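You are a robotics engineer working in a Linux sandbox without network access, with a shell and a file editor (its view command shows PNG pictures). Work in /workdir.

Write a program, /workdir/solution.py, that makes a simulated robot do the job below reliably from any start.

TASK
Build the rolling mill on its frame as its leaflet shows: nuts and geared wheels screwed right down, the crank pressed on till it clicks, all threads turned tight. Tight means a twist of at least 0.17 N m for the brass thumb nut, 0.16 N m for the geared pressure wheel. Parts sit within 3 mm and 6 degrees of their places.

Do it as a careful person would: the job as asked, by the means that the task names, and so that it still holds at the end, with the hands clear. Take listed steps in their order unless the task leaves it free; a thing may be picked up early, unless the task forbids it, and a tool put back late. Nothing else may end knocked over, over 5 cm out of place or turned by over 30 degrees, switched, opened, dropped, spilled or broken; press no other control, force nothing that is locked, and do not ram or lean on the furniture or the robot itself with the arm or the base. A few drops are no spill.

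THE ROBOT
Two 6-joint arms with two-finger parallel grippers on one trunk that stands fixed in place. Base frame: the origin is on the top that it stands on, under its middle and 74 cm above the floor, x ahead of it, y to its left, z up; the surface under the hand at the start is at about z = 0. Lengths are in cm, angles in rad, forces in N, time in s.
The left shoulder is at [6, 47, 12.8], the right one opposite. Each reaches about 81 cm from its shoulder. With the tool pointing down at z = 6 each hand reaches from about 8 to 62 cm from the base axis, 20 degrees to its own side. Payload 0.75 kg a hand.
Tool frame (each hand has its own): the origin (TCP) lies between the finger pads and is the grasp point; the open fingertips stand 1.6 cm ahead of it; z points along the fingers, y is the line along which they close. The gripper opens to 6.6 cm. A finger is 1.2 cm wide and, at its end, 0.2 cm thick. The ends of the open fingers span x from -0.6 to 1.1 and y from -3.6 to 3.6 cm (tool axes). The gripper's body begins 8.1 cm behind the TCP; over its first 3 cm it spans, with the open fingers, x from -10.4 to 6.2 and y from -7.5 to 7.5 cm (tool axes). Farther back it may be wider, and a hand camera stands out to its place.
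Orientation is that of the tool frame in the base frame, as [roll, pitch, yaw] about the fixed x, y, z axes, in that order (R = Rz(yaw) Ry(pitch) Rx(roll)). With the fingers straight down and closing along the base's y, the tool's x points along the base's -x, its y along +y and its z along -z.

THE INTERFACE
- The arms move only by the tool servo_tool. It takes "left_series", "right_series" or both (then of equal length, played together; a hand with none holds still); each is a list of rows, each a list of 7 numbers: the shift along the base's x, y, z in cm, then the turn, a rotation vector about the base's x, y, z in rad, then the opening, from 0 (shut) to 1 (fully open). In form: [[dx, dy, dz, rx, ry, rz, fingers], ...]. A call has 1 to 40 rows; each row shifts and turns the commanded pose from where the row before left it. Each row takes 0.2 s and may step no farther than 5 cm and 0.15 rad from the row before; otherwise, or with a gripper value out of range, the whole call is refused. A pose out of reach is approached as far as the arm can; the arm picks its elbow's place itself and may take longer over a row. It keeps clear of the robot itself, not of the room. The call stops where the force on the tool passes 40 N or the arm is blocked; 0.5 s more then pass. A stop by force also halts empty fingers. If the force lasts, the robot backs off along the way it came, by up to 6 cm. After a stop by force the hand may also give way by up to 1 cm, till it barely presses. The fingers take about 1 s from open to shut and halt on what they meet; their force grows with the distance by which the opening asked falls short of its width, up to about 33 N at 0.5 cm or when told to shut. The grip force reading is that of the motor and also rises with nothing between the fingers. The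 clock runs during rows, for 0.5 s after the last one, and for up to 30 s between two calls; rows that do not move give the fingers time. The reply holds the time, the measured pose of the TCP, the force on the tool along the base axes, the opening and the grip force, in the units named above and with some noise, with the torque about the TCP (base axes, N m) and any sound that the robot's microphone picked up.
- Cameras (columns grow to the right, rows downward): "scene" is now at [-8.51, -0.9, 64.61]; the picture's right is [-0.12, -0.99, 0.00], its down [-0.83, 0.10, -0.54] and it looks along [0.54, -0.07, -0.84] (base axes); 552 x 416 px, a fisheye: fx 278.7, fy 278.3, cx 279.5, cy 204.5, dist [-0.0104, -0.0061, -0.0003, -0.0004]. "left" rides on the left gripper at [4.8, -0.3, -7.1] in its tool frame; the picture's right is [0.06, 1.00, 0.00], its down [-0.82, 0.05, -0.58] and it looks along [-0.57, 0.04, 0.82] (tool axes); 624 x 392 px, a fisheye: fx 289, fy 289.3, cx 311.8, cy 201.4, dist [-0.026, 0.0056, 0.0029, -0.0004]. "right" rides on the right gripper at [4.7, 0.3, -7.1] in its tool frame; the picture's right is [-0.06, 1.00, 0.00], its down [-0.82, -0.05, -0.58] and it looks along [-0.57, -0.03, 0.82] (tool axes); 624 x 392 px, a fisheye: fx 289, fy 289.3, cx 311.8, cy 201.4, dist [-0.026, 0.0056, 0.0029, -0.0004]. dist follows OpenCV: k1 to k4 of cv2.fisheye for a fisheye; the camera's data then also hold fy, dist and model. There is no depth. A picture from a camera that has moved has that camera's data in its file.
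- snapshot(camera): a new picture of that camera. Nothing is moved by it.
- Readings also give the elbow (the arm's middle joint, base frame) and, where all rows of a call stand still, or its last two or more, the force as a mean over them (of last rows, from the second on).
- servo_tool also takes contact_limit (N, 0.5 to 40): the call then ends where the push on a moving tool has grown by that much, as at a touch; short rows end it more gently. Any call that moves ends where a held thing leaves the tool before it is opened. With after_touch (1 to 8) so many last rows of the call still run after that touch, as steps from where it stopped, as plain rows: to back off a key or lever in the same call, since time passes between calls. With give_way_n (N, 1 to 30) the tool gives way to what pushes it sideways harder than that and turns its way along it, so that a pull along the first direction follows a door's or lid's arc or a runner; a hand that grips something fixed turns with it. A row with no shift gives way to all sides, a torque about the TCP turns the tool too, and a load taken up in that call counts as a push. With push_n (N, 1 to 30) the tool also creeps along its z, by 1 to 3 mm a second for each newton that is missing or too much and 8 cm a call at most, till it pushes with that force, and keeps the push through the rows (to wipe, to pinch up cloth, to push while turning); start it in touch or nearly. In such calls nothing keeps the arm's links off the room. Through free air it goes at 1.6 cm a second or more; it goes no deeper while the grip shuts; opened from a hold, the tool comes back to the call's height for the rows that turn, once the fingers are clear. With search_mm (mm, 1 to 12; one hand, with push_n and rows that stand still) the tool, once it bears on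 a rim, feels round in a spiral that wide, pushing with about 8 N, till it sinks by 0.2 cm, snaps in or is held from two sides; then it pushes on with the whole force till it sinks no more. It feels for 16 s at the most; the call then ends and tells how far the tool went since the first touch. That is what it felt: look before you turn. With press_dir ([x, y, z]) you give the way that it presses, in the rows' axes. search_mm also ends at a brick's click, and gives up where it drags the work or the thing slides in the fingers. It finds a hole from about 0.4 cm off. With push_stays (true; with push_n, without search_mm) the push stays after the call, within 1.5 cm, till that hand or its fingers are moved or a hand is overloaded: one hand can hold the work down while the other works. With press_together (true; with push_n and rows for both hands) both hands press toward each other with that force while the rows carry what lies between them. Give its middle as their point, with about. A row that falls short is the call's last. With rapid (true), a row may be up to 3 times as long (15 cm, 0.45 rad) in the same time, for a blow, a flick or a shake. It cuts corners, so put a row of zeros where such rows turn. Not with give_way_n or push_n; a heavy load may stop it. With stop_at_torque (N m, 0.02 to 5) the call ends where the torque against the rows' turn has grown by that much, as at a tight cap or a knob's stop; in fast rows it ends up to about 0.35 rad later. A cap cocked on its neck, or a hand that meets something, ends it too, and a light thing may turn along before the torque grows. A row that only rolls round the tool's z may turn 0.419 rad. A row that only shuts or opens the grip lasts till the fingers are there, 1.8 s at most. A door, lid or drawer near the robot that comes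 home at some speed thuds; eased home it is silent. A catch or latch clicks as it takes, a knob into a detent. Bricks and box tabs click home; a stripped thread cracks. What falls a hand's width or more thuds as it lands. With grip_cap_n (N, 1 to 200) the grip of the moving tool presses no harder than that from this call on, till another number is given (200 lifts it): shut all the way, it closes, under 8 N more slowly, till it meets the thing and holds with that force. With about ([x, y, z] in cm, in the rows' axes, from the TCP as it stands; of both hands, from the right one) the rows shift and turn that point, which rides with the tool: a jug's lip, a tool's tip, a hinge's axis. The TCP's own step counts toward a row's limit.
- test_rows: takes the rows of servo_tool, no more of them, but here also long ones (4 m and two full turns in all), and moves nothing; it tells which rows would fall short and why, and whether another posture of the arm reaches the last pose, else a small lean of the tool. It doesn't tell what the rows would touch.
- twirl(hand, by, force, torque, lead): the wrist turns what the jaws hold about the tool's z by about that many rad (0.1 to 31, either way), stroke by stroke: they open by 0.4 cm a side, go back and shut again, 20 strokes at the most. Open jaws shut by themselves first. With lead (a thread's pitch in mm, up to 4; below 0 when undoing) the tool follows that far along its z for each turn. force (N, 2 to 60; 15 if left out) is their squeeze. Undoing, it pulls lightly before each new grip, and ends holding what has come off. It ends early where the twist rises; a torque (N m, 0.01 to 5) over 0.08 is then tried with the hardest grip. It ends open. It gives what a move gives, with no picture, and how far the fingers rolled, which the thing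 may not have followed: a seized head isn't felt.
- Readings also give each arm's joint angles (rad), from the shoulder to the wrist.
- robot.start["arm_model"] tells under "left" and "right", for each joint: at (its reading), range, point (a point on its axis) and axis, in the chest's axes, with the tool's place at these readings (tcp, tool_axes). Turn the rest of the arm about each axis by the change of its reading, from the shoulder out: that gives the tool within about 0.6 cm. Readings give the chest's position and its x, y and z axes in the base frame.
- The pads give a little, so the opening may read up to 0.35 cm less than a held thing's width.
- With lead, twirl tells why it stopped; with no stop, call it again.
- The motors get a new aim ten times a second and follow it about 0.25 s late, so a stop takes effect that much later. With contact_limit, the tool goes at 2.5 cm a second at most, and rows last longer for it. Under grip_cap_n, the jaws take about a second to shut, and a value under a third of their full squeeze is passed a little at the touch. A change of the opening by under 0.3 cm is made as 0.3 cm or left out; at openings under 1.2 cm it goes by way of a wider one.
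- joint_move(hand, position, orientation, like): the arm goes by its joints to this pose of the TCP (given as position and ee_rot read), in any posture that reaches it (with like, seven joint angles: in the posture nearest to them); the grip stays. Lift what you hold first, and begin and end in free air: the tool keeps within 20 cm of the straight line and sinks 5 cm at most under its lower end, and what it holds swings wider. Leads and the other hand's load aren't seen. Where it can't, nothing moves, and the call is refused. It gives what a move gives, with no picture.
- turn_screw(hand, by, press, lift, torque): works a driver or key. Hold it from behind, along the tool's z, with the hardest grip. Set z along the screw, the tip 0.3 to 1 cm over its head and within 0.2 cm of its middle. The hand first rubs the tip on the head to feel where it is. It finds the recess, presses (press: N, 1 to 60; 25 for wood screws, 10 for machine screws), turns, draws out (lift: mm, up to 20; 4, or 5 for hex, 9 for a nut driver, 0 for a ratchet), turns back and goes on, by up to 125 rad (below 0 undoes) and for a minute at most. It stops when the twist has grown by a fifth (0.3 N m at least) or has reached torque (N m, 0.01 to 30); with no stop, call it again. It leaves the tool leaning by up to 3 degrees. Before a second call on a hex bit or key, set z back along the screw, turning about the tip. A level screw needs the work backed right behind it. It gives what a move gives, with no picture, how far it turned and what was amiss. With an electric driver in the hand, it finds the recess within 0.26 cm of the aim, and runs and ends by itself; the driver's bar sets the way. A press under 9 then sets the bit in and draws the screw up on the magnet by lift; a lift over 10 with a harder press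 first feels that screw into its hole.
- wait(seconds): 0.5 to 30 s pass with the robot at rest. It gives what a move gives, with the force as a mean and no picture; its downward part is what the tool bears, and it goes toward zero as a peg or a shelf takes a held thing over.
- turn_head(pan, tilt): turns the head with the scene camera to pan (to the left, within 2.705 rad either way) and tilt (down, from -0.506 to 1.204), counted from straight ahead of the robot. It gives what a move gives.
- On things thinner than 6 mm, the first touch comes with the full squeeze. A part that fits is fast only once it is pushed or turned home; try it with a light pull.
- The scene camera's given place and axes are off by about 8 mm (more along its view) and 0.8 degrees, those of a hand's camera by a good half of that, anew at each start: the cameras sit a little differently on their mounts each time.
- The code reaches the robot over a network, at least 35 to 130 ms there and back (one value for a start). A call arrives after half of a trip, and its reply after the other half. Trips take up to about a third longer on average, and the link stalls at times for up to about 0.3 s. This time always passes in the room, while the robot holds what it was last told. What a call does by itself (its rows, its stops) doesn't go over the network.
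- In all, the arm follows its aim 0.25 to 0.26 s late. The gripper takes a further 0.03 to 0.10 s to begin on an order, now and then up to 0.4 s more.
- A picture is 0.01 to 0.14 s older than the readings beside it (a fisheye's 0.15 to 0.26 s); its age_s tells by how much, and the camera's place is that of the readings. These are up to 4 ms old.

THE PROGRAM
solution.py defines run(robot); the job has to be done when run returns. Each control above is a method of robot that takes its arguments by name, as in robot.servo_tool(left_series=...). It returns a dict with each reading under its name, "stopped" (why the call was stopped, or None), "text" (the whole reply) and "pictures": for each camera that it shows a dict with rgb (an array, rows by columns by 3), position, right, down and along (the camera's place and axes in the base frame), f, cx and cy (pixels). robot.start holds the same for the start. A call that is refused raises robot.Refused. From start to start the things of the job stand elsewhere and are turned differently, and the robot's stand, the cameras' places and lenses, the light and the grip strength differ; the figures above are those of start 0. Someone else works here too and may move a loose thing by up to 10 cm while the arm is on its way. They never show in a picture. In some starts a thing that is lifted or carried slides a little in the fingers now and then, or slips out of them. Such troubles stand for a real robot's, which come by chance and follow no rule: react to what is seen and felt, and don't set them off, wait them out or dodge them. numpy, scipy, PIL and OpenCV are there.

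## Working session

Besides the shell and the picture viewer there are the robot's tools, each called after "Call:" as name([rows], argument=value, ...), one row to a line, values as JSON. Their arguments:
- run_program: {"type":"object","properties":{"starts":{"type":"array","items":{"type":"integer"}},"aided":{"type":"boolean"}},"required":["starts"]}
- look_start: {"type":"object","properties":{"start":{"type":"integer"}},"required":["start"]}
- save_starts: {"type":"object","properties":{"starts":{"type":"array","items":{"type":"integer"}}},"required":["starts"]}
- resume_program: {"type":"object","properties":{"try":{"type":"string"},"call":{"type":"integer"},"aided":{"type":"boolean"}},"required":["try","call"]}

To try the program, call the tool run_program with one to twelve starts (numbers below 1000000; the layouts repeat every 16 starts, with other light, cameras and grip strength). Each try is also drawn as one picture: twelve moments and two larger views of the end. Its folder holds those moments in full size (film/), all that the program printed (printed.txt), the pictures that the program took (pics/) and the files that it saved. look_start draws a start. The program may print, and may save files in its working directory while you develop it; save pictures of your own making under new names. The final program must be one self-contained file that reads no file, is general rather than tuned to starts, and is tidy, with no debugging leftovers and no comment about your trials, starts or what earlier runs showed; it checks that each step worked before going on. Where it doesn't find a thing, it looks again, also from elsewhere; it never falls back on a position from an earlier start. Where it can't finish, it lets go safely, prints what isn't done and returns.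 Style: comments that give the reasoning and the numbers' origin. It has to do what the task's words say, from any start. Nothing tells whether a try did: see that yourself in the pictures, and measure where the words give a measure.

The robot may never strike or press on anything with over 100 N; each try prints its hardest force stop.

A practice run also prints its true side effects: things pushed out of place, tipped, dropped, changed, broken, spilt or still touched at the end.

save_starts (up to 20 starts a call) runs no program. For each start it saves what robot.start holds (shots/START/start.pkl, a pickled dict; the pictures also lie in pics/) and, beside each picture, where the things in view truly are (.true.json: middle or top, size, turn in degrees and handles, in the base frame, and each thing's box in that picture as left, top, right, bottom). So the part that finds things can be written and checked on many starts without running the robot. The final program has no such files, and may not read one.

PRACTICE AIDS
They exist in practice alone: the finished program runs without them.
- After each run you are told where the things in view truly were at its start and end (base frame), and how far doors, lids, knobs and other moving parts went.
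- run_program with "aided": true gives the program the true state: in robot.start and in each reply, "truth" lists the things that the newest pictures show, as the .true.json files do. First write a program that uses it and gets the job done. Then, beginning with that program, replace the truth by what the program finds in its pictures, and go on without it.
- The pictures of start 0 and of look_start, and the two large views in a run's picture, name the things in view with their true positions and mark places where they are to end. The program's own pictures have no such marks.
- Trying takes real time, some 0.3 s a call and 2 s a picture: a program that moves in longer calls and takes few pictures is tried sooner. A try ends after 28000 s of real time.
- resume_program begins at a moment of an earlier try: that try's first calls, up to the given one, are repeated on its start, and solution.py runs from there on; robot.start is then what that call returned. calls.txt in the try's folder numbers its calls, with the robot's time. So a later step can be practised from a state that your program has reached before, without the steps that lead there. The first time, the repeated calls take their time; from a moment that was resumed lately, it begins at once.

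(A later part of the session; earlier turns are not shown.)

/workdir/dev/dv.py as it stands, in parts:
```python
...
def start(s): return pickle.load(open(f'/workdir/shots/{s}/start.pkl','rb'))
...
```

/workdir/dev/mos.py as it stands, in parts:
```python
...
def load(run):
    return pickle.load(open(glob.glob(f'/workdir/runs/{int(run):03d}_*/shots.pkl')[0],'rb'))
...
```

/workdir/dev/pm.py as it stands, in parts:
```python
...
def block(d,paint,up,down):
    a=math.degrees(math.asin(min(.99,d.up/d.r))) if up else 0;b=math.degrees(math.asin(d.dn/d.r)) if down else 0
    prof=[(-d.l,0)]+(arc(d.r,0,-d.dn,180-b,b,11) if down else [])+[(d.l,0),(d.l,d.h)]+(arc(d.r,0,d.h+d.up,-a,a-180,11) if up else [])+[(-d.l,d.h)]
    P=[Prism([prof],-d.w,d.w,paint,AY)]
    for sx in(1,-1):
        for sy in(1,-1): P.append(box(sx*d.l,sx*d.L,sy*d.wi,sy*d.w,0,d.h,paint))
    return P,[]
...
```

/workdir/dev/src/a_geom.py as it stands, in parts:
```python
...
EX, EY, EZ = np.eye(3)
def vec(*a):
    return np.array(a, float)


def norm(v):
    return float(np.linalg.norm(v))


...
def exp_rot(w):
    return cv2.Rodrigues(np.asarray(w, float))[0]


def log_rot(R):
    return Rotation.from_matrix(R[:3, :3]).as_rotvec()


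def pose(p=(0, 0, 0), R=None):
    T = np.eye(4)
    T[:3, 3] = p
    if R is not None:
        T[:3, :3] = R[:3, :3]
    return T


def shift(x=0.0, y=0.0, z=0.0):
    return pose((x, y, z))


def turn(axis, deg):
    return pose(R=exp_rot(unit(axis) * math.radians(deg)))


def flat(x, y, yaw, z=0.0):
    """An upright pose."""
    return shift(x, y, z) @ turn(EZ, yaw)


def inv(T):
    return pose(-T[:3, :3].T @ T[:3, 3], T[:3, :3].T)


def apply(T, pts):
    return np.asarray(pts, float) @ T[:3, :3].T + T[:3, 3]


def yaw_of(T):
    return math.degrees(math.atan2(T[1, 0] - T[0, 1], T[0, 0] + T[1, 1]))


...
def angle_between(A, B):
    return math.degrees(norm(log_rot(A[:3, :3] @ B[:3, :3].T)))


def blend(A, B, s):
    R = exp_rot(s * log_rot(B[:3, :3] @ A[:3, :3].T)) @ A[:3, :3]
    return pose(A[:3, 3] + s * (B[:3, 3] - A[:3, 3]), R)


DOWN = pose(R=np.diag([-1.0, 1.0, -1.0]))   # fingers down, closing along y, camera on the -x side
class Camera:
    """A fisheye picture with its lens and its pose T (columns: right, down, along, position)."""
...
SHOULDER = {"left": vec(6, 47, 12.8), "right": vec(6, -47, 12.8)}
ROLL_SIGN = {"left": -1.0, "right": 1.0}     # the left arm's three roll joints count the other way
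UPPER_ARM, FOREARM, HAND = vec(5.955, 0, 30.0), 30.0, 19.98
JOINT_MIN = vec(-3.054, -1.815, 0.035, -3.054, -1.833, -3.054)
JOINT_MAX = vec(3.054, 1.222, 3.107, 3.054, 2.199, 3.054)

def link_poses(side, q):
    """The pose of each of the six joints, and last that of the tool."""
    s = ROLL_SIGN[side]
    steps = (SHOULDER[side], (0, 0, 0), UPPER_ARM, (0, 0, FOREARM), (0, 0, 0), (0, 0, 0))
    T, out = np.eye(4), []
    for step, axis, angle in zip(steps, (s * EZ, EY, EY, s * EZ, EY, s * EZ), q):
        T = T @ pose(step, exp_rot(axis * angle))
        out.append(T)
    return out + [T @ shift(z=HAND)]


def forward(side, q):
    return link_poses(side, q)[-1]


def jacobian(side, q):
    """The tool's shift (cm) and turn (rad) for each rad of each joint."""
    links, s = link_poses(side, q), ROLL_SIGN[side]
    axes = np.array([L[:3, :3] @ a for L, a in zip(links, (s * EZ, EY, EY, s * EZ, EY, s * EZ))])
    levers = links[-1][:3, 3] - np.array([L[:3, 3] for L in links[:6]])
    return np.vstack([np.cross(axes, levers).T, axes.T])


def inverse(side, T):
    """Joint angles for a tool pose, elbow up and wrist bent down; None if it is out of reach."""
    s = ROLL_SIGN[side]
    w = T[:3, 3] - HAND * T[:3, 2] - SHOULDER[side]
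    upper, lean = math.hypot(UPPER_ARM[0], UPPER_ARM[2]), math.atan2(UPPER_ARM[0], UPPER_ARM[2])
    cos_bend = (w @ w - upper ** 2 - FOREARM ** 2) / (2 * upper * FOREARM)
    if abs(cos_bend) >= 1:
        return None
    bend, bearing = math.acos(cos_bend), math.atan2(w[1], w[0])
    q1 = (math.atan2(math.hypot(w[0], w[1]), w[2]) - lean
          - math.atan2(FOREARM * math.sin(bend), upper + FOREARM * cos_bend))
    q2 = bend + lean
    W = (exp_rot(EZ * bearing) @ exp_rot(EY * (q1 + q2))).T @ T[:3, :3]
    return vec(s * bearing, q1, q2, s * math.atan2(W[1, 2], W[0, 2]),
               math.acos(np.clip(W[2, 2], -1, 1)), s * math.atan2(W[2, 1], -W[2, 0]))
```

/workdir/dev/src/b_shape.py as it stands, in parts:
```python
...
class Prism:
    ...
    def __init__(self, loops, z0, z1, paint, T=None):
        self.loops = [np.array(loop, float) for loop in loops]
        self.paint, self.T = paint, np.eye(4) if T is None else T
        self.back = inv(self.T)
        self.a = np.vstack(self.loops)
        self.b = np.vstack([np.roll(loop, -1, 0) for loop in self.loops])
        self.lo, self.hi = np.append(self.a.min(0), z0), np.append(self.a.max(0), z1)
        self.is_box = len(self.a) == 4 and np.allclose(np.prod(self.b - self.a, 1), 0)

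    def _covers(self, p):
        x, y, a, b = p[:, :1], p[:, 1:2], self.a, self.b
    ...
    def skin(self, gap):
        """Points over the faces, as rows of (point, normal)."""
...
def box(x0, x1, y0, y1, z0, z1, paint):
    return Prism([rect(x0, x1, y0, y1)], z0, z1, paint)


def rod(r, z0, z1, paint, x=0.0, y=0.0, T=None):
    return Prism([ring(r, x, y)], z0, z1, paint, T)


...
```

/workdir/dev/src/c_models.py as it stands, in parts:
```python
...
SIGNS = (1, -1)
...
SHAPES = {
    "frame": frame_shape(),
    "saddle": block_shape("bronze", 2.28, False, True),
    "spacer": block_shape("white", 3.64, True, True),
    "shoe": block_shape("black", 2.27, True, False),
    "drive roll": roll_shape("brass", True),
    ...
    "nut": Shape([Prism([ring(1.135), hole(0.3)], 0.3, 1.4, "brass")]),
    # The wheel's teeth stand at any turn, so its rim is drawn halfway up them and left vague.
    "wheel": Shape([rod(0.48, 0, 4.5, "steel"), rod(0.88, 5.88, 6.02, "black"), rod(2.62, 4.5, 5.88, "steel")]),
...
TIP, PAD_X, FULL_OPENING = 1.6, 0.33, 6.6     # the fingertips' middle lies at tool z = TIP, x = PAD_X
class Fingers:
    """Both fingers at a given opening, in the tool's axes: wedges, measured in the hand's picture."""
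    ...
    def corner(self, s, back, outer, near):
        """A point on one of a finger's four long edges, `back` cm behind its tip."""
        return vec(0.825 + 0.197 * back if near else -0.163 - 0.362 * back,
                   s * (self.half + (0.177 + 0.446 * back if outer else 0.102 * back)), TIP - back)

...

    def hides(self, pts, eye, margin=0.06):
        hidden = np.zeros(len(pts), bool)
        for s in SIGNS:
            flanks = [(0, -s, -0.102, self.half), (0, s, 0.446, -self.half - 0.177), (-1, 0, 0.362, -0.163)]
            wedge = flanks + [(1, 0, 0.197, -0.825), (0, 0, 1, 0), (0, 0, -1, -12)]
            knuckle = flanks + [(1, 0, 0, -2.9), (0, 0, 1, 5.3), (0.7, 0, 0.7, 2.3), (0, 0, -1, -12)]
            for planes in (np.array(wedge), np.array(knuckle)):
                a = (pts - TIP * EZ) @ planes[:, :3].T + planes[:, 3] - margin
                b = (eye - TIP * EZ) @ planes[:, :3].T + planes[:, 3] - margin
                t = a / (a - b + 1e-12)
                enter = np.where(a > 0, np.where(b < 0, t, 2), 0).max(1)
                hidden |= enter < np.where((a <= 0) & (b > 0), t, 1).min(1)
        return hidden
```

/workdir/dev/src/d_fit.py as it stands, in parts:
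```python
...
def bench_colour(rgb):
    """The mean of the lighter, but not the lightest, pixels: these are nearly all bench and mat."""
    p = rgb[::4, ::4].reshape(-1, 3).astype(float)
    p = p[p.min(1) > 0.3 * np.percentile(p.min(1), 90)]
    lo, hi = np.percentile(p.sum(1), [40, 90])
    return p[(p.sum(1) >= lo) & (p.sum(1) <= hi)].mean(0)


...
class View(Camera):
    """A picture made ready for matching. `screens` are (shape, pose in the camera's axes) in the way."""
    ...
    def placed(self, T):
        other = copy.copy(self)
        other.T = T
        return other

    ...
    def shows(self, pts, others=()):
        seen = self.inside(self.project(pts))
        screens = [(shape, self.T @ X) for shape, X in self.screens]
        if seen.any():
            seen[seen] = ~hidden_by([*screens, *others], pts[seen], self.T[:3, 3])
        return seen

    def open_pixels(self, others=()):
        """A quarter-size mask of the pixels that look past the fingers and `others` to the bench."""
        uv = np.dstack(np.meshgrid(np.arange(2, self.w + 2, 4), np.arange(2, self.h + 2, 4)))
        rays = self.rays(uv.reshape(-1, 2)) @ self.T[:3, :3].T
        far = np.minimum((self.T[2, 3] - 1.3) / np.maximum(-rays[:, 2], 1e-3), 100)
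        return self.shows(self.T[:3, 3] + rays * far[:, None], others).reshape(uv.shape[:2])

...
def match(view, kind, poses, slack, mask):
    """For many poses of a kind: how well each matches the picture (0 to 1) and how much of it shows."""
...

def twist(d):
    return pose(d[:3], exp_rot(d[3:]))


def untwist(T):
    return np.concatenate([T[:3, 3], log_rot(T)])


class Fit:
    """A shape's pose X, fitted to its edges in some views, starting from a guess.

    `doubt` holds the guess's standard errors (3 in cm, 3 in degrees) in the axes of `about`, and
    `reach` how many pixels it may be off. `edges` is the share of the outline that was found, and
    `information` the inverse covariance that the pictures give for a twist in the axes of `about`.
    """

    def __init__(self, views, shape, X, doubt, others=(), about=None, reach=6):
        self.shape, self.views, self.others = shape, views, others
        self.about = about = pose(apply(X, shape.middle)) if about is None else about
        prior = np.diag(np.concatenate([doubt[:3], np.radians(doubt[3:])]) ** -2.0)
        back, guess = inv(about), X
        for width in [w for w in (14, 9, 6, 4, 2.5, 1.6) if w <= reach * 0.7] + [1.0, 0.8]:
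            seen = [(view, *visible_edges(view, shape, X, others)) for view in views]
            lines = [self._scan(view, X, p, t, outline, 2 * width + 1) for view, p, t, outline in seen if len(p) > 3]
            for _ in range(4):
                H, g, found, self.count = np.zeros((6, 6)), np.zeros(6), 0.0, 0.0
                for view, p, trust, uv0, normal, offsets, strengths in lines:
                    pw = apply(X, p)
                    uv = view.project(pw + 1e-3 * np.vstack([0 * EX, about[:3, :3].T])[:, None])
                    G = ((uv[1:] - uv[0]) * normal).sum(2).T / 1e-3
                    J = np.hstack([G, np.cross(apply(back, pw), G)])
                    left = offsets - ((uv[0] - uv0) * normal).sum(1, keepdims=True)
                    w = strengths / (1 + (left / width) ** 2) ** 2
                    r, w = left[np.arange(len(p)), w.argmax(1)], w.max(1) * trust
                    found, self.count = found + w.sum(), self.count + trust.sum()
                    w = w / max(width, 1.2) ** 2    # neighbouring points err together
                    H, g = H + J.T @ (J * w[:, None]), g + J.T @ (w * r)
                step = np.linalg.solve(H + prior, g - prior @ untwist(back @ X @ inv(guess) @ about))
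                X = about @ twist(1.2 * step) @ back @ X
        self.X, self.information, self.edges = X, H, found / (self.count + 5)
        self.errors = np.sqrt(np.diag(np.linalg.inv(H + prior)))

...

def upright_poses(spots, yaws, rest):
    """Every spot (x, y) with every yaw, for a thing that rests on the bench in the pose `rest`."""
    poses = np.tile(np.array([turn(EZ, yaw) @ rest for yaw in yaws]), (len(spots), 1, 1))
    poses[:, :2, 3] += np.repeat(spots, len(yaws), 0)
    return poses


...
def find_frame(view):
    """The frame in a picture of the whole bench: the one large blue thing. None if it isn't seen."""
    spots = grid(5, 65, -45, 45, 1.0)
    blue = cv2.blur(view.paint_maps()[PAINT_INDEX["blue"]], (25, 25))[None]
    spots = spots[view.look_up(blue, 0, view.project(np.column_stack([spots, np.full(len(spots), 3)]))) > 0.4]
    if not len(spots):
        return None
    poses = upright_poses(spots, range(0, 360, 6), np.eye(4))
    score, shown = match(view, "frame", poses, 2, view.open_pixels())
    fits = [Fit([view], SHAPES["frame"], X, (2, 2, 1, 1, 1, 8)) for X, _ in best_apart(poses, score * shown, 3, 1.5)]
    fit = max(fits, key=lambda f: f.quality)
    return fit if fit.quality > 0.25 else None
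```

View /workdir/pics/a.png

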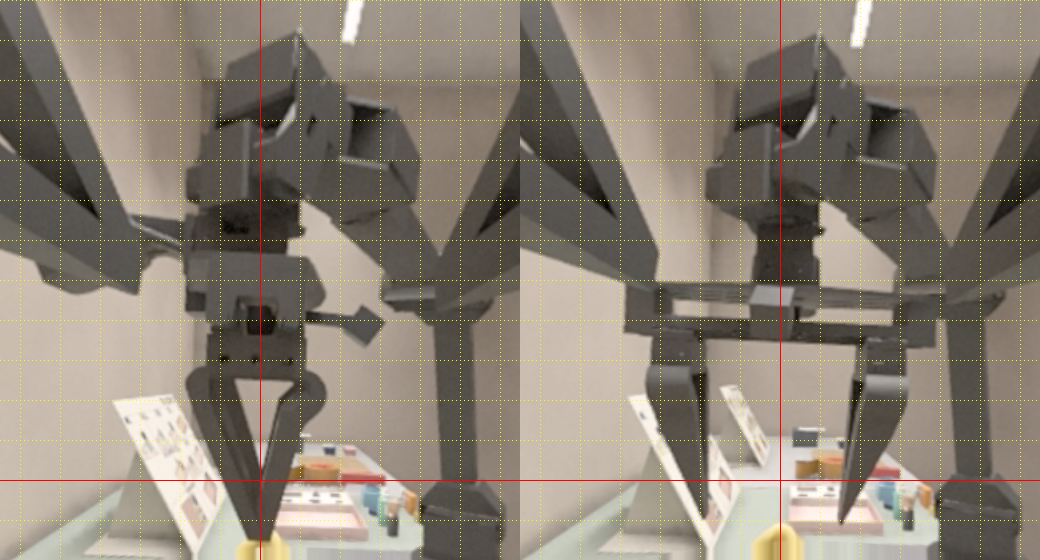

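```bash
cd /workdir/dev/src; python - <<'E'
import re
s=open('a_geom.py').read()
a=s.index('def link_poses'); b=s.index('def inverse')
s=s[:a]+'''def link_poses(side, q):
    """The pose of each of the six joints, and last that of the tool, for one or many postures."""
    q, T, out = np.asarray(q, float), np.eye(4), []
    for j, step in enumerate((SHOULDER[side], 0 * EZ, UPPER_ARM, FOREARM * EZ, 0 * EZ, 0 * EZ)):
        a, b, angle = (0, 1, ROLL_SIGN[side] * q[..., j]) if j in ROLL_JOINTS else (2, 0, q[..., j])
        L = np.tile(pose(step), q.shape[:-1] + (1, 1))
        L[..., a, a] = L[..., b, b] = np.cos(angle)
        L[..., b, a], L[..., a, b] = np.sin(angle), -np.sin(angle)
        T = T @ L
        out.append(T)
    return out + [T @ shift(z=HAND)]


def forward(side, q):
    return link_poses(side, q)[-1]


def jacobian(side, q, about):
    """The shift (cm) and turn (rad) of the pose `about`, in its axes, for each rad of each joint."""
    links = inv(about) @ np.array(link_poses(side, q)[:6])
    axes = np.array([ROLL_SIGN[side] * L[:3, 2] if j in ROLL_JOINTS else L[:3, 1] for j, L in enumerate(links)])
    return np.vstack([np.cross(links[:, :3, 3], axes).T, axes.T])


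'''+s[b:]
s=s.replace('''ROLL_SIGN = {"left": -1.0, "right": 1.0}     # the left arm's three roll joints count the other way''','''ROLL_JOINTS = (0, 3, 5)                      # waist, forearm and hand; the other three bend
ROLL_SIGN = {"left": -1.0, "right": 1.0}     # the left arm's roll joints count the other way''')
s=s.replace('''def blend(A, B, s):''','''def twist(d):
    return pose(d[:3], exp_rot(d[3:]))


def untwist(T):
    return np.concatenate([T[:3, 3], log_rot(T)])


def adjoint(T):
    """Takes a small twist in the axes of T to the same twist in the axes that T is given in."""
    R = T[:3, :3]
    return np.block([[R, np.cross(T[:3, 3], R.T).T], [0 * R, R]])


def doubt(*errors):
    """The covariance of a pose with these standard errors: three in cm, three in degrees."""
    return np.diag(np.concatenate([errors[:3], np.radians(errors[3:])]) ** 2)


def blend(A, B, s):''')
open('a_geom.py','w').write(s)

s=open('d_fit.py').read()
a=s.index('def twist'); b=s.index('class Fit')
s=s[:a]+s[b:]
s=s.replace('''    `doubt` holds the guess's standard errors (3 in cm, 3 in degrees) in the axes of `about`, and
    `reach` how many pixels it may be off. `edges` is the share of the outline that was found, and
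    `information` the inverse covariance that the pictures give for a twist in the axes of `about`.''','''    `cover` is the guess's covariance in the axes of `about`, and `reach` how many pixels it may be
    off. `edges` is the share of the outline that was found, and `cover` then that of the result.''')
s=s.replace("def __init__(self, views, shape, X, doubt, others=(), about=None, reach=6):","def __init__(self, views, shape, X, cover, others=(), about=None, reach=6):")
s=s.replace("        prior = np.diag(np.concatenate([doubt[:3], np.radians(doubt[3:])]) ** -2.0)\n","        prior = np.linalg.inv(cover)\n")
s=s.replace('''        self.X, self.information, self.edges = X, H, found / (self.count + 5)
        self.errors = np.sqrt(np.diag(np.linalg.inv(H + prior)))''','''        self.X, self.cover, self.edges = X, np.linalg.inv(H + prior), found / (self.count + 5)
        self.moved = untwist(back @ X @ inv(guess) @ about)''')
s=s.replace("X, (2, 2, 1, 1, 1, 8))","X, doubt(2, 2, 1, 1, 1, 8))")
s=s.replace('''def upright_poses''','''SCATTER = np.random.default_rng(0).normal(size=(1500, 6))
SCATTER[0] = 0


def seek(view, kind, X, cover, about, mask, slack=3):
    """The best matching poses among many drawn round a guess, narrowed down in three rounds."""
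    steps, root = np.zeros((1, 6)), np.linalg.cholesky(cover)
    for scale, count, reach in ((1.3, 1500, slack + 1), (0.35, 600, slack), (0.12, 300, 1)):
        steps = np.resize(steps, (count, 6)) + scale * SCATTER[:count]
        twists, poses = steps @ root.T, np.tile(np.eye(4), (count, 1, 1))
        poses[:, :3, 3], poses[:, :3, :3] = twists[:, :3], Rotation.from_rotvec(twists[:, 3:]).as_matrix()
        poses = about @ poses @ inv(about) @ X
        best = np.argsort(0.002 * (steps ** 2).sum(1) - match(view, kind, poses, reach, mask)[0])[:15]
        steps = steps[best]
    return poses[best]


def upright_poses''')
open('d_fit.py','w').write(s)

s=open('b_shape.py').read()
s=s.replace('''        self.is_box = len(self.a) == 4 and np.allclose(np.prod(self.b - self.a, 1), 0)
''','''        self.is_box = len(self.a) == 4 and np.allclose(np.prod(self.b - self.a, 1), 0)
        self.is_round = len(self.loops[0]) > 4 and np.ptp(np.hypot(*(self.loops[0] - self.loops[0].mean(0)).T)) < 1e-6
''')
s=s.rstrip()+'''


class Room:
    """What a hand must keep clear of: the bench, and the boxes or cylinders round some prisms."""

    FAR = 3.0       # gaps wider than this are not told apart

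    def __init__(self, placed):
        prisms = [(q, X @ q.T @ pose((q.lo + q.hi) / 2)) for group, X in placed for q in group]
        self.T = np.array([T for _, T in prisms])
        self.half = np.array([(q.hi - q.lo) / 2 for q, _ in prisms])
        self.is_round = np.array([q.is_round for q, _ in prisms])
        extent = np.einsum("mij,mj->mi", np.abs(self.T[:, :3, :3]), self.half) + self.FAR
        self.lo, self.hi = self.T[:, :3, 3] - extent, self.T[:, :3, 3] + extent

    def gaps(self, pts, radii=0.0):
        """How far balls of those radii round the points are from everything."""
        p, r = pts.reshape(-1, 3), np.broadcast_to(radii, pts.shape[:-1]).ravel()
        gap, lo, hi = np.minimum(p[:, 2] - r, self.FAR), p - r[:, None], p + r[:, None]
        near = np.flatnonzero(((hi.max(0) > self.lo) & (lo.min(0) < self.hi)).all(1))
        i, m = np.nonzero((lo[:, 2:] < self.hi[near, 2]) & (lo[:, 1:2] < self.hi[near, 1])
                          & (hi[:, 1:2] > self.lo[near, 1]) & (lo[:, :1] < self.hi[near, 0])
                          & (hi[:, :1] > self.lo[near, 0]))
        m = near[m]
        local = np.abs(np.einsum("nji,nj->ni", self.T[m, :3, :3], p[i] - self.T[m, :3, 3]))
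        local[:, 0] = np.where(self.is_round[m], np.hypot(local[:, 0], local[:, 1]), local[:, 0])
        local[:, 1] *= ~self.is_round[m]
        out = local - self.half[m]
        np.minimum.at(gap, i, np.linalg.norm(np.maximum(out, 0), axis=1) + np.minimum(out.max(1), 0) - r[i])
        return gap.reshape(pts.shape[:-1])


'''
open('b_shape.py','w').write(s)

s=open('c_models.py').read()
s=s.replace("so its rim is drawn halfway up them and left vague.","so its rim is drawn halfway up them.")
s=s.replace('''    def hides(self, pts, eye, margin=0.06):''','''    def hull(self):
        """Points over the fingers, with their knuckles and the carriages behind those."""
        points = []
        for s, outer, back in itertools.product(SIGNS, (0, 1), (0, 0.9, 2, 3.2, 4.5, 5.8, 7.4, 9.6)):
            a, b = (self.corner(s, min(back, 6.6), outer, near) for near in (0, 1))
            points += [(x, a[1], TIP - back) for x in np.linspace(a[0], 2.8 if back > 5 else b[0], 2 + outer)]
        return np.array(points)

    def hides(self, pts, eye, margin=0.06):''')
open('c_models.py','w').write(s.rstrip()+'\n\n\n')
E
cat > e_arm.py <<'E'
from d_fit import *  # DEV
# ------------------------------------------------------------------------------------------------
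# An arm.  All poses from here on are in the mill's axes.
# ------------------------------------------------------------------------------------------------
class Trouble(Exception):
    """A step did not work out; the text tells what was seen or felt."""


def box_points(x0, x1, y0, y1, z0, z1, gap=2.6):
    spans = (np.linspace(a, b, 1 + math.ceil((b - a) / gap)) for a, b in ((x0, x1), (y0, y1), (z0, z1)))
    return list(itertools.product(*spans))


# The hand behind its fingers, as the other hand's camera shows it: rail, camera, and the bracket
# opposite.  The links are balls from the hand's motor to the wrist, the elbow and the shoulder.
HAND_BODY = np.array(box_points(-3, 2.8, -7.5, 7.5, -11, -8.1, 3) + box_points(4.2, 6.2, -1.1, 1.1, -9, -7)
                     + box_points(-10.4, -5.5, -2.3, 2.3, -14.5, -9.6))
LINK_RADIUS = 3.3

# How far a joint's command leads it while it moves against friction (rad): found by stepping the
# command to and fro.  A command anywhere between these two limits leaves the joint standing.
PLAY = vec(0.006, 0.014, 0.013, 0.001, 0.003, 0.005)
JOINT_STEP, ROW_SHIFT, ROW_TURN = 0.2, 3.6, 0.125     # the most for a row, with room left for PLAY

# How far the readings may be from the truth: the arm's foot, its joints' zeros, the camera's seat.
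BASE_DOUBT, JOINT_DOUBT, MOUNT_DOUBT = (1.5, 1.5, 0.3, 0.4, 0.4, 2.0), 2.0, (0.3, 0.3, 0.3, 0.3, 0.3, 0.3)
MODEL_DOUBT = doubt(0.06, 0.06, 0.06, 0.15, 0.15, 0.15)      # what all that leaves unexplained


def reading_pose(reply, side):
    return pose(reply[side + "_position"], Rotation.from_euler("xyz", reply[side + "_ee_rot"]).as_matrix())


class Arm:
    """Moves one arm by its joints, and learns from its own pictures where it truly is.

    The robot takes steps of the tool's commanded pose, so each row is the step between the poses of
    two sets of commanded joint angles. `q` holds the angles as they are read, and `lead` how far
    the command is ahead of them, apart from the sag under gravity.
    """

    def __init__(self, robot, side, base):
        self.robot, self.side, self.sign = robot, side, 1 if side == "left" else -1
        self.base, self.zeros = base, np.zeros(6)
        self.mount = self.told_mount = inv(reading_pose(robot.start, side)) @ Camera(robot.start["pictures"][side]).T
        self.cover = np.diag(np.concatenate([np.diag(doubt(*BASE_DOUBT)), np.full(6, math.radians(JOINT_DOUBT) ** 2),
                                             np.diag(doubt(*MOUNT_DOUBT))]))
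        self.white = bench_colour(robot.start["pictures"][side]["rgb"])
        self.lead, self.play, self.opening, self.held = np.zeros(6), PLAY.copy(), FULL_OPENING, None
        self.read(robot.start)

    def read(self, reply):
        self.reply, self.width = reply, reply[self.side + "_gripper_width"]
        # The position reads to 0.1 mm and the angles only to 1.5 mrad, so it refines them.
        q, T = np.delete(reply[self.side + "_joint angles"], 2), reading_pose(reply, self.side)
        J, off = jacobian(self.side, q, T), -untwist(inv(T) @ forward(self.side, q))
        self.q = q + J.T @ np.linalg.solve(J @ J.T + np.diag([25, 25, 25, 1, 1, 1]), off)
        return reply

    def tool(self, q=None):
        return self.base @ forward(self.side, (self.q if q is None else q) + self.zeros)

    def joints(self, T):
        """The readings at which the tool is truly at T; None if the arm can't work there."""
        q = inverse(self.side, inv(self.base) @ T)
        return q - self.zeros if q is not None and self.slack(q - self.zeros) > 0 else None

    @staticmethod
    def slack(q):
        """How far (rad) a posture is from the joints' stops and from a straight elbow or wrist."""
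        return min((q - JOINT_MIN).min() - 0.05, (JOINT_MAX - q).min() - 0.05, q[2] - 0.48, q[4] - 0.25, 2.1 - abs(q[3]))

    def sag(self, q):
        return 0 * q

    def gaps(self, room, postures, opening=None, load=None):
        """For each posture, the least gap to the room; `load` is a (shape, pose in the tool's axes)."""
        links = link_poses(self.side, np.atleast_2d(postures) + self.zeros)
        hand = [Fingers(self.width if opening is None else opening).hull(), HAND_BODY]
        if load:
            hand.append(apply(load[1], load[0].skin[::len(load[0].skin) // 70]))
        hand = np.vstack(hand)
        shoulder, elbow, wrist, tcp = (links[j][:, None, :3, 3] for j in (1, 2, 3, 6))
        chain = [a + (b - a) * np.array(shares)[:, None] for a, b, shares in (
            (wrist, tcp, (0.15, 0.3)), (elbow, wrist, np.linspace(0, 1, 8)), (shoulder, elbow, (0.4, 0.6, 0.8)))]
        points = np.concatenate([hand @ links[6][:, :3, :3].transpose(0, 2, 1) + tcp] + chain, 1)
        radii = np.where(np.arange(points.shape[1]) < len(hand), 0, LINK_RADIUS)
        return room.gaps(apply(self.base, points), radii).min(1)

    def send(self, postures, leads, rest=0, **options):
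        """One row for each posture, commanded with its lead, then `rest` rows that stand still."""
        commands = [q + self.sag(q) + lead for q, lead in zip([self.q, *postures], [self.lead, *leads])]
        poses, rows, fingers = forward(self.side, commands), [], float(np.clip(self.opening / FULL_OPENING, 0, 1))
        for A, B in zip(poses, poses[1:]):
            step = np.concatenate([B[:3, 3] - A[:3, 3], log_rot(B @ inv(A))])
            n = max(1, math.ceil(norm(step[:3]) / 4.9), math.ceil(norm(step[3:]) / 0.148))
            rows += [(step / n).tolist() + [fingers]] * n
        rows += [[0.0] * 6 + [fingers]] * rest
        for i in range(0, len(rows), 40):
            reply = self.read(self.robot.servo_tool(**{self.side + "_series": rows[i:i + 40]}, **options))
            if reply["stopped"]:
                self.lead = np.zeros(6)     # a stop puts the command back to about where the tool is
                return reply
        self.lead = commands[-1] - self.sag(self.q) - self.q
        return reply

    def follow(self, postures, rest=0, free=True, **options):
        """Goes through postures with friction made up for. Joints with nowhere to go are left slack."""
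        steps = np.diff([self.q, *postures], axis=0)
        travel = np.abs(steps).sum(0)
        leads = np.sign(steps) * self.play * (travel > 0.2 * self.play)
        reply = self.send(postures, leads, rest, **options)
        if free and not reply["stopped"]:
            # A joint that has just moved freely trails by its play; the rest of its error lies in
            # where the command is thought to be, and is put right by saying so.
            last = np.abs(np.where(np.cumprod(leads[::-1] == leads[-1], 0), steps[::-1], 0).sum(0))
            self.lead = np.where(last > 2 * self.play + 0.004, leads[-1], np.clip(self.lead, -self.play, self.play))
        return reply

    def paced(self, corners):
        """Postures along straight lines in joint space, one to a row, easing in and out of corners."""
        postures = []
        for a, b in zip([self.q, *corners], corners):
            poses = forward(self.side, np.linspace(a, b, 9))
            rows = max(np.abs(b - a).max() / JOINT_STEP, *(
                8 * max(norm(B[:3, 3] - A[:3, 3]) / ROW_SHIFT, math.radians(angle_between(A, B)) / ROW_TURN)
                for A, B in zip(poses, poses[1:])))
            pace = np.cumsum([0.4] + [1] * math.ceil(rows - 1.1) + [0.5, 0.2])
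            postures += [a + (b - a) * s / pace[-1] for s in pace]
        return postures

    def line(self, T, step, start=None):
        """Postures that take the tool straight to T, `step` cm to a row."""
        A = self.tool(start)
        n = max(1, math.ceil(max(norm(T[:3, 3] - A[:3, 3]), angle_between(A, T) / 4) / step))
        postures = [inverse(self.side, inv(self.base) @ blend(A, T, (i + 1) / n)) for i in range(n)]
        if any(q is None or self.slack(q - self.zeros) < -0.12 for q in postures):
            raise Trouble(f"the {self.side} arm can't follow that line")
        return [q - self.zeros for q in postures]

    def grip(self, opening, **options):
        self.opening = opening
        return self.send([self.q], [self.lead], **options)

    def picture(self):
        """A new picture, placed where the arm's model has the camera."""
        view = View(self.robot.snapshot(camera=self.side)["pictures"][self.side], self.white)
        view.screens, view.q = [(Fingers(self.width), inv(self.mount))], self.q
        return view.placed(self.tool() @ self.mount)

    def sensitivity(self, q):
        """How the camera's pose, in its own axes, depends on the 18 numbers of the arm's model."""
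        eye = self.tool(q) @ self.mount
        return np.hstack([adjoint(inv(eye)), jacobian(self.side, q + self.zeros, inv(self.base) @ eye), np.eye(6)])

    def learn(self, H, before, after, found):
        """Kalman step: a fit moved H's twist by `found` and narrowed its covariance to `after`."""
        gain = self.cover @ H.T @ np.linalg.inv(before)
        step, self.cover = gain @ found, self.cover - gain @ (before - after) @ gain.T
        self.base, self.zeros, self.mount = twist(step[:6]) @ self.base, self.zeros + step[6:12], self.mount @ twist(step[12:])

    def place_by_frame(self, view, others):
        """The view, placed by the frame's edges in it, and the model improved. None if it fails."""
        view = view.placed(self.tool(view.q) @ self.mount)
        frame, X, H = SHAPES["frame"], np.eye(4), self.sensitivity(view.q)
        if view.shows(frame.skin[::25]).mean() < 0.3:
            return None
        cover = H @ self.cover @ H.T + MODEL_DOUBT
        far = norm(view.T[:3, 3] - frame.middle)
        off = view.f[0] * math.sqrt(np.trace(cover[:3, :3]) / far ** 2 + np.trace(cover[3:, 3:]))
        if off > 5:
            X = seek(view, "frame", X, cover, view.T, view.open_pixels())[0]
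        fit = Fit([view], frame, X, 4 * cover if off > 5 else cover, others, view.T, reach=9)
        log("frame", self.side, "off", off, "edges", fit.edges, "n", fit.count, "moved", untwist(fit.X) * [1, 1, 1, 57, 57, 57])  # DEV
        if fit.edges < 0.3 or fit.count < 60:
            return None
        after = np.linalg.inv(np.linalg.inv(fit.cover) + (0.75 * np.linalg.inv(cover) if off > 5 else 0))
        self.learn(H, cover, after, -untwist(inv(view.T) @ fit.X @ view.T))
        return view.placed(inv(fit.X) @ view.T)

    def place_by_fingers(self, views):
        """Finds the camera's seat on the hand from where the open fingers show in the views."""
        H = np.eye(18)[12:]
        cover = H @ self.cover @ H.T + doubt(0.01, 0.01, 0.02, 0.3, 0.3, 0.3)
        bare = [view.placed(self.mount) for view in views]
        for view in bare:
            view.screens = []
        fit = Fit(bare, Fingers(self.width), np.eye(4), cover, about=self.mount, reach=20)
        log("fingers", self.side, fit.edges, fit.moved * [1, 1, 1, 57, 57, 57])  # DEV
        self.learn(H, cover, fit.cover, -fit.moved)
        for view in views:
            view.screens = [(Fingers(self.width), inv(self.mount))]


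E
cat > /workdir/dev/devhead.py <<'E'
import pickle, sys
np.set_printoptions(precision=2, suppress=True, linewidth=200)
LOG = []
def log(*a):
    LOG.append(" ".join(f"{x:.2f}" if isinstance(x, (float, np.floating)) else str(x) for x in a))
    if ECHO: print(LOG[-1])
ECHO = False
E
cat >> a_geom.py <<'E'

exec(open('/workdir/dev/devhead.py').read()); ECHO = True  # DEVHEAD
E
cat > /workdir/dev/build.py <<'E'
import sys,glob,os
def build(extra=None,final=False,upto=None):
    out=[]
    for f in sorted(glob.glob('/workdir/dev/src/[a-z]_*.py')):
        if upto and os.path.basename(f)[0]>upto: continue
        L=[]
        for l in open(f).read().split('\n'):
            if l.endswith('# DEVHEAD'):
                if not final: L.append(open('/workdir/dev/devhead.py').read())
            elif l.endswith('# DEV'):
                if not final and not l.startswith('from '): L.append(l)
            else: L.append(l)
        out.append('\n'.join(L).strip('\n'))
    s='\n\n\n'.join(out)+'\n'
    for e in extra or []: s+='\n\n'+open(e).read()
    open('/workdir/solution.py','w').write(s);compile(s,'s','exec');print(len(s.split('\n')),'lines')
if __name__=='__main__':
    a=sys.argv[1:]
    build([x for x in a if x.endswith('.py')],'final' in a)
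E
cat > /workdir/dev/rec.py <<'E'
class Recorder:
    """DEV: records all calls."""
    def __init__(s, robot):
        s.r = robot; s.start = robot.start; s.Refused = robot.Refused; s.calls = [("start", {}, s.pack(robot.start))]; s.t0 = time.time(); s.c0 = time.process_time(); s.t = 0; s.np = 0
    def pack(s, r):
        r = dict(r); r["pictures"] = {c: {**p, "rgb": cv2.imencode(".png", p["rgb"])[1]} for c, p in r.get("pictures", {}).items()}; return r
    def __getattr__(s, name):
        def f(**kw):
            try: r = getattr(s.r, name)(**kw)
            except s.Refused as e:
                log("REFUSED", name, e); raise
            s.calls.append((name, kw, s.pack(r))); s.t = r.get("time_s", s.t)
            if name == "snapshot": s.np += 1; log(f"#{len(s.calls)-1} snap {kw['camera']} t={s.t}")
            else:
                extra = [l for l in r["text"].split("\n") if l and not l.startswith(("left_", "right_", "chest", "head pan", "time_s", "left joints", "right joints"))]
                if extra or r["stopped"]: log(f"#{len(s.calls)-1} {name} t={s.t}", r["stopped"], "|", " / ".join(extra))
            return r
        return f
    def save(s, **more):
        pickle.dump(dict(calls=s.calls, **more), open("rec.pkl", "wb")); open("log.txt", "w").write("\n".join(LOG) + "\n")
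        print(f"sim {s.t} real {time.time()-s.t0:.0f} cpu {time.process_time()-s.c0:.0f} calls {len(s.calls)} pics {s.np} at {time.strftime('%H:%M:%S')}")
E
cat > /workdir/dev/x_survey.py <<'E'
def view_pose(arm, target, bearing, lean, distance):
    R = turn(EZ, bearing) @ turn(EY, -lean) @ DOWN
    return pose(target - apply(R @ arm.mount, distance * vec(0, -0.26, 0.966))) @ R
SURVEY = [((5, 10, 0), -15, 12, 38), ((14, 20, 0), -65, 0, 37), ((12, 2, 0), -100, 5, 38), ((0, 0, 8), -55, 38, 30), ((0, 0, 8), -100, 15, 26),
          ((-13, 12, 0), -125, 5, 37), ((-3, 24, 0), -90, 5, 38)]
def run(robot):
    robot = Recorder(robot); views = []; fine = []
    try:
        pic = robot.start["pictures"]["scene"]; v = View(pic, bench_colour(pic["rgb"])); fit = find_frame(v)
        base = inv(flat(*fit.X[:2, 3], yaw_of(fit.X)))
        arms = [Arm(robot, s, base) for s in ("left", "right")]
        room = Room([([box(-100, 100, -100, 100, 0, 17, "")], np.eye(4)), ([box(0, 3, -22, 22, 0, 31, "")], shift(20.3) @ turn(EY, 31)),
                     ([box(-8, 16, -52, -41, 0, 27, "")], np.eye(4)), ([rod(6, 0, 70, "", -3, 0)], base)])
        def go(arm, q):
            arm.follow(arm.paced([q]), rest=1); log("go", arm.side, (arm.q - q) * 1000, arm.tool()[:3, 3] - arm.tool(q)[:3, 3])
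        def park(arm): go(arm, inverse(arm.side, shift(24, arm.sign * 30, 33) @ turn(EZ, -45 * arm.sign) @ DOWN))
        park(arms[1])
        for arm in arms:
            V = []
            for (x, y, z), b, lean, d in SURVEY:
                for dl, dy in ((0, 0), (10, 0), (10, 5), (20, 5), (-8, -5), (20, 10), (0, -10), (25, 15), (0, -15)):
                    q = arm.joints(view_pose(arm, vec(x, (y + dy) * arm.sign, z), b * arm.sign, lean + dl, d + dl * 0.3))
                    if q is not None and arm.gaps(room, np.linspace(arm.q, q, 20)).min() > 2.5: break
                else:
                    log("no view", arm.side, x, y); continue
                go(arm, q); V.append(arm.picture()); views.append((arm.side, len(robot.calls) - 1, arm.q))
            # fine positioning test in free air
            for k, (x, y) in enumerate(((30, 10), (36, 22), (20, 8))):
                T = base @ shift(x, y * arm.sign, 22.5) @ DOWN; q = arm.joints(T)
                if q is None: continue
                go(arm, arm.joints(shift(0, 2 * arm.sign, 2) @ T)); arm.follow(arm.line(T, 0.7), rest=1)
                e = [arm.tool()[:3, 3] - T[:3, 3]]
                for i in range(3):
                    A = arm.tool(); J = jacobian(arm.side, arm.q, inv(base) @ pose(A[:3, 3]))
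                    dq = np.r_[0, 0, 0, np.linalg.solve(J[[0, 1, 5], 3:], np.r_[(T - A)[:2, 3], log_rot(T @ inv(A))[2]])]
                    arm.follow([arm.q + dq], rest=1); e.append(arm.tool()[:3, 3] - T[:3, 3])
                dq = np.r_[0, -0.6 / J[2, 1], 0, 0, 0, 0]
                arm.follow([arm.q + dq * s for s in (.25, .5, .75, 1)], rest=1); e.append(arm.tool()[:3, 3] - T[:3, 3])
                log("fine", arm.side, *e)
            park(arm)
        robot.snapshot(camera="scene")
    finally:
        robot.save(views=views)
E
cd /workdir/dev; python build.py rec.py x_survey.py
cat > fake.py <<'E'
# kinematic stand-in to catch slips in the code
import pickle,numpy as np,sys,importlib.util
sp=importlib.util.spec_from_file_location('sol','/workdir/solution.py');S=importlib.util.module_from_spec(sp);sp.loader.exec_module(S)
from scipy.spatial.transform import Rotation
class R:
    class Refused(Exception): pass
    def __init__(s,n):
        s.start=pickle.load(open(f'/workdir/shots/{n}/start.pkl','rb'));s.T={h:S.reading_pose(s.start,h) for h in('left','right')};s.r=dict(s.start);s.r['pictures']={};s.r['text']='';s.r['stopped']=None
    def servo_tool(s,**kw):
        for h in s.T:
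            for r in kw.get(h+'_series',[]):
                assert S.norm(r[:3])<=5 and S.norm(r[3:6])<=.15
                s.T[h]=S.pose(s.T[h][:3,3]+r[:3],S.exp_rot(r[3:6])@s.T[h][:3,:3]);s.r['time_s']+=.2
            s.r[h+'_position']=s.T[h][:3,3].tolist();s.r[h+'_ee_rot']=Rotation.from_matrix(s.T[h][:3,:3]).as_euler('xyz');s.r[h+'_joint angles']=np.insert(S.inverse(h,s.T[h]),2,0)
        s.r['time_s']+=.6;return dict(s.r)
    def snapshot(s,camera): return dict(pictures={camera:s.start['pictures'][camera]})
import os;os.chdir('/tmp')
for n in map(int,sys.argv[1:]):
    S.LOG.clear();S.run(R(n));print(n,[l for l in S.LOG if l.startswith('no view')])
E
python fake.py 0 3 4 14
```

```text
1101 lines
sim 95.40000000000046 real 2 cpu 2 calls 65 pics 13 at 09:38:09
0 ['no view right -13 12', 'no view right -3 24']
sim 98.80000000000047 real 1 cpu 1 calls 69 pics 15 at 09:38:10
3 []
sim 93.60000000000043 real 1 cpu 1 calls 65 pics 13 at 09:38:11
4 ['no view right 12 2', 'no view right 0 0']
sim 84.20000000000036 real 1 cpu 1 calls 57 pics 9 at 09:38:12
14 ['no view right 5 10', 'no view right 14 20', 'no view right 12 2', 'no view right 0 0', 'no view right 0 0', 'no view right -13 12']
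```

```bash
cd /workdir/dev; python - <<'E'
s=open('x_survey.py').read()
a=s.index("                for dl, dy in"); b=s.index("                    if q is not None and arm.gaps")
s=s[:a]+'''                for dl, db, k in sorted(itertools.product((0, 10, -10, 20, 30, 40), (0, 20, -20, 45, -45, 80, -80), (1, 1.15, 1.35)), key=lambda c: (c[0] / 15) ** 2 + (c[1] / 35) ** 2 + ((c[2] - 1) / .2) ** 2):
                    q = arm.joints(view_pose(arm, vec(x, y * arm.sign, z), b * arm.sign + db, lean + dl, d * k))
'''+s[b:]
open('x_survey.py','w').write(s)
E
python build.py rec.py x_survey.py;python fake.py 0 3 4 14 8 10 12
```

```text
1101 lines
sim 92.80000000000042 real 2 cpu 2 calls 65 pics 13 at 09:38:22
0 ['no view right -13 12', 'no view right -3 24']
sim 92.20000000000043 real 1 cpu 1 calls 65 pics 13 at 09:38:23
3 ['no view left -13 12', 'no view left -3 24']
sim 88.40000000000039 real 1 cpu 1 calls 61 pics 11 at 09:38:24
4 ['no view right 0 0', 'no view right 0 0', 'no view right -13 12', 'no view right -3 24']
sim 85.60000000000036 real 1 cpu 1 calls 59 pics 10 at 09:38:25
14 ['no view right 12 2', 'no view right 0 0', 'no view right 0 0', 'no view right -13 12', 'no view right -3 24']
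sim 84.0000000000004 real 1 cpu 1 calls 59 pics 10 at 09:38:27
8 ['no view left 12 2', 'no view left 0 0', 'no view left 0 0', 'no view left -13 12', 'no view left -3 24']
sim 97.00000000000045 real 1 cpu 1 calls 69 pics 15 at 09:38:28
10 []
sim 98.40000000000046 real 1 cpu 1 calls 69 pics 15 at 09:38:29
12 []
```

```bash
cd /workdir/dev; sed -i 's/if q is not None and arm.gaps(room, np.linspace(arm.q, q, 20)).min() > 2.5: break/if q is not None and arm.gaps(room, q)[0] > 2.9 and arm.gaps(room, np.linspace(arm.q, q, 20)).min() > min(1.8, arm.gaps(room, arm.q)[0] - 0.2): break/' x_survey.py; python build.py rec.py x_survey.py;python fake.py 0 3 4 14 8 10 12
```

```text
1101 lines
sim 96.40000000000045 real 2 cpu 2 calls 69 pics 15 at 09:38:37
0 []
sim 95.80000000000044 real 1 cpu 1 calls 69 pics 15 at 09:38:38
3 []
sim 96.80000000000045 real 1 cpu 1 calls 69 pics 15 at 09:38:39
4 []
sim 96.00000000000044 real 1 cpu 1 calls 69 pics 15 at 09:38:40
14 []
sim 96.00000000000044 real 1 cpu 1 calls 69 pics 15 at 09:38:41
8 []
sim 97.00000000000045 real 1 cpu 1 calls 69 pics 15 at 09:38:42
10 []
sim 98.20000000000046 real 1 cpu 1 calls 69 pics 15 at 09:38:43
12 []
```

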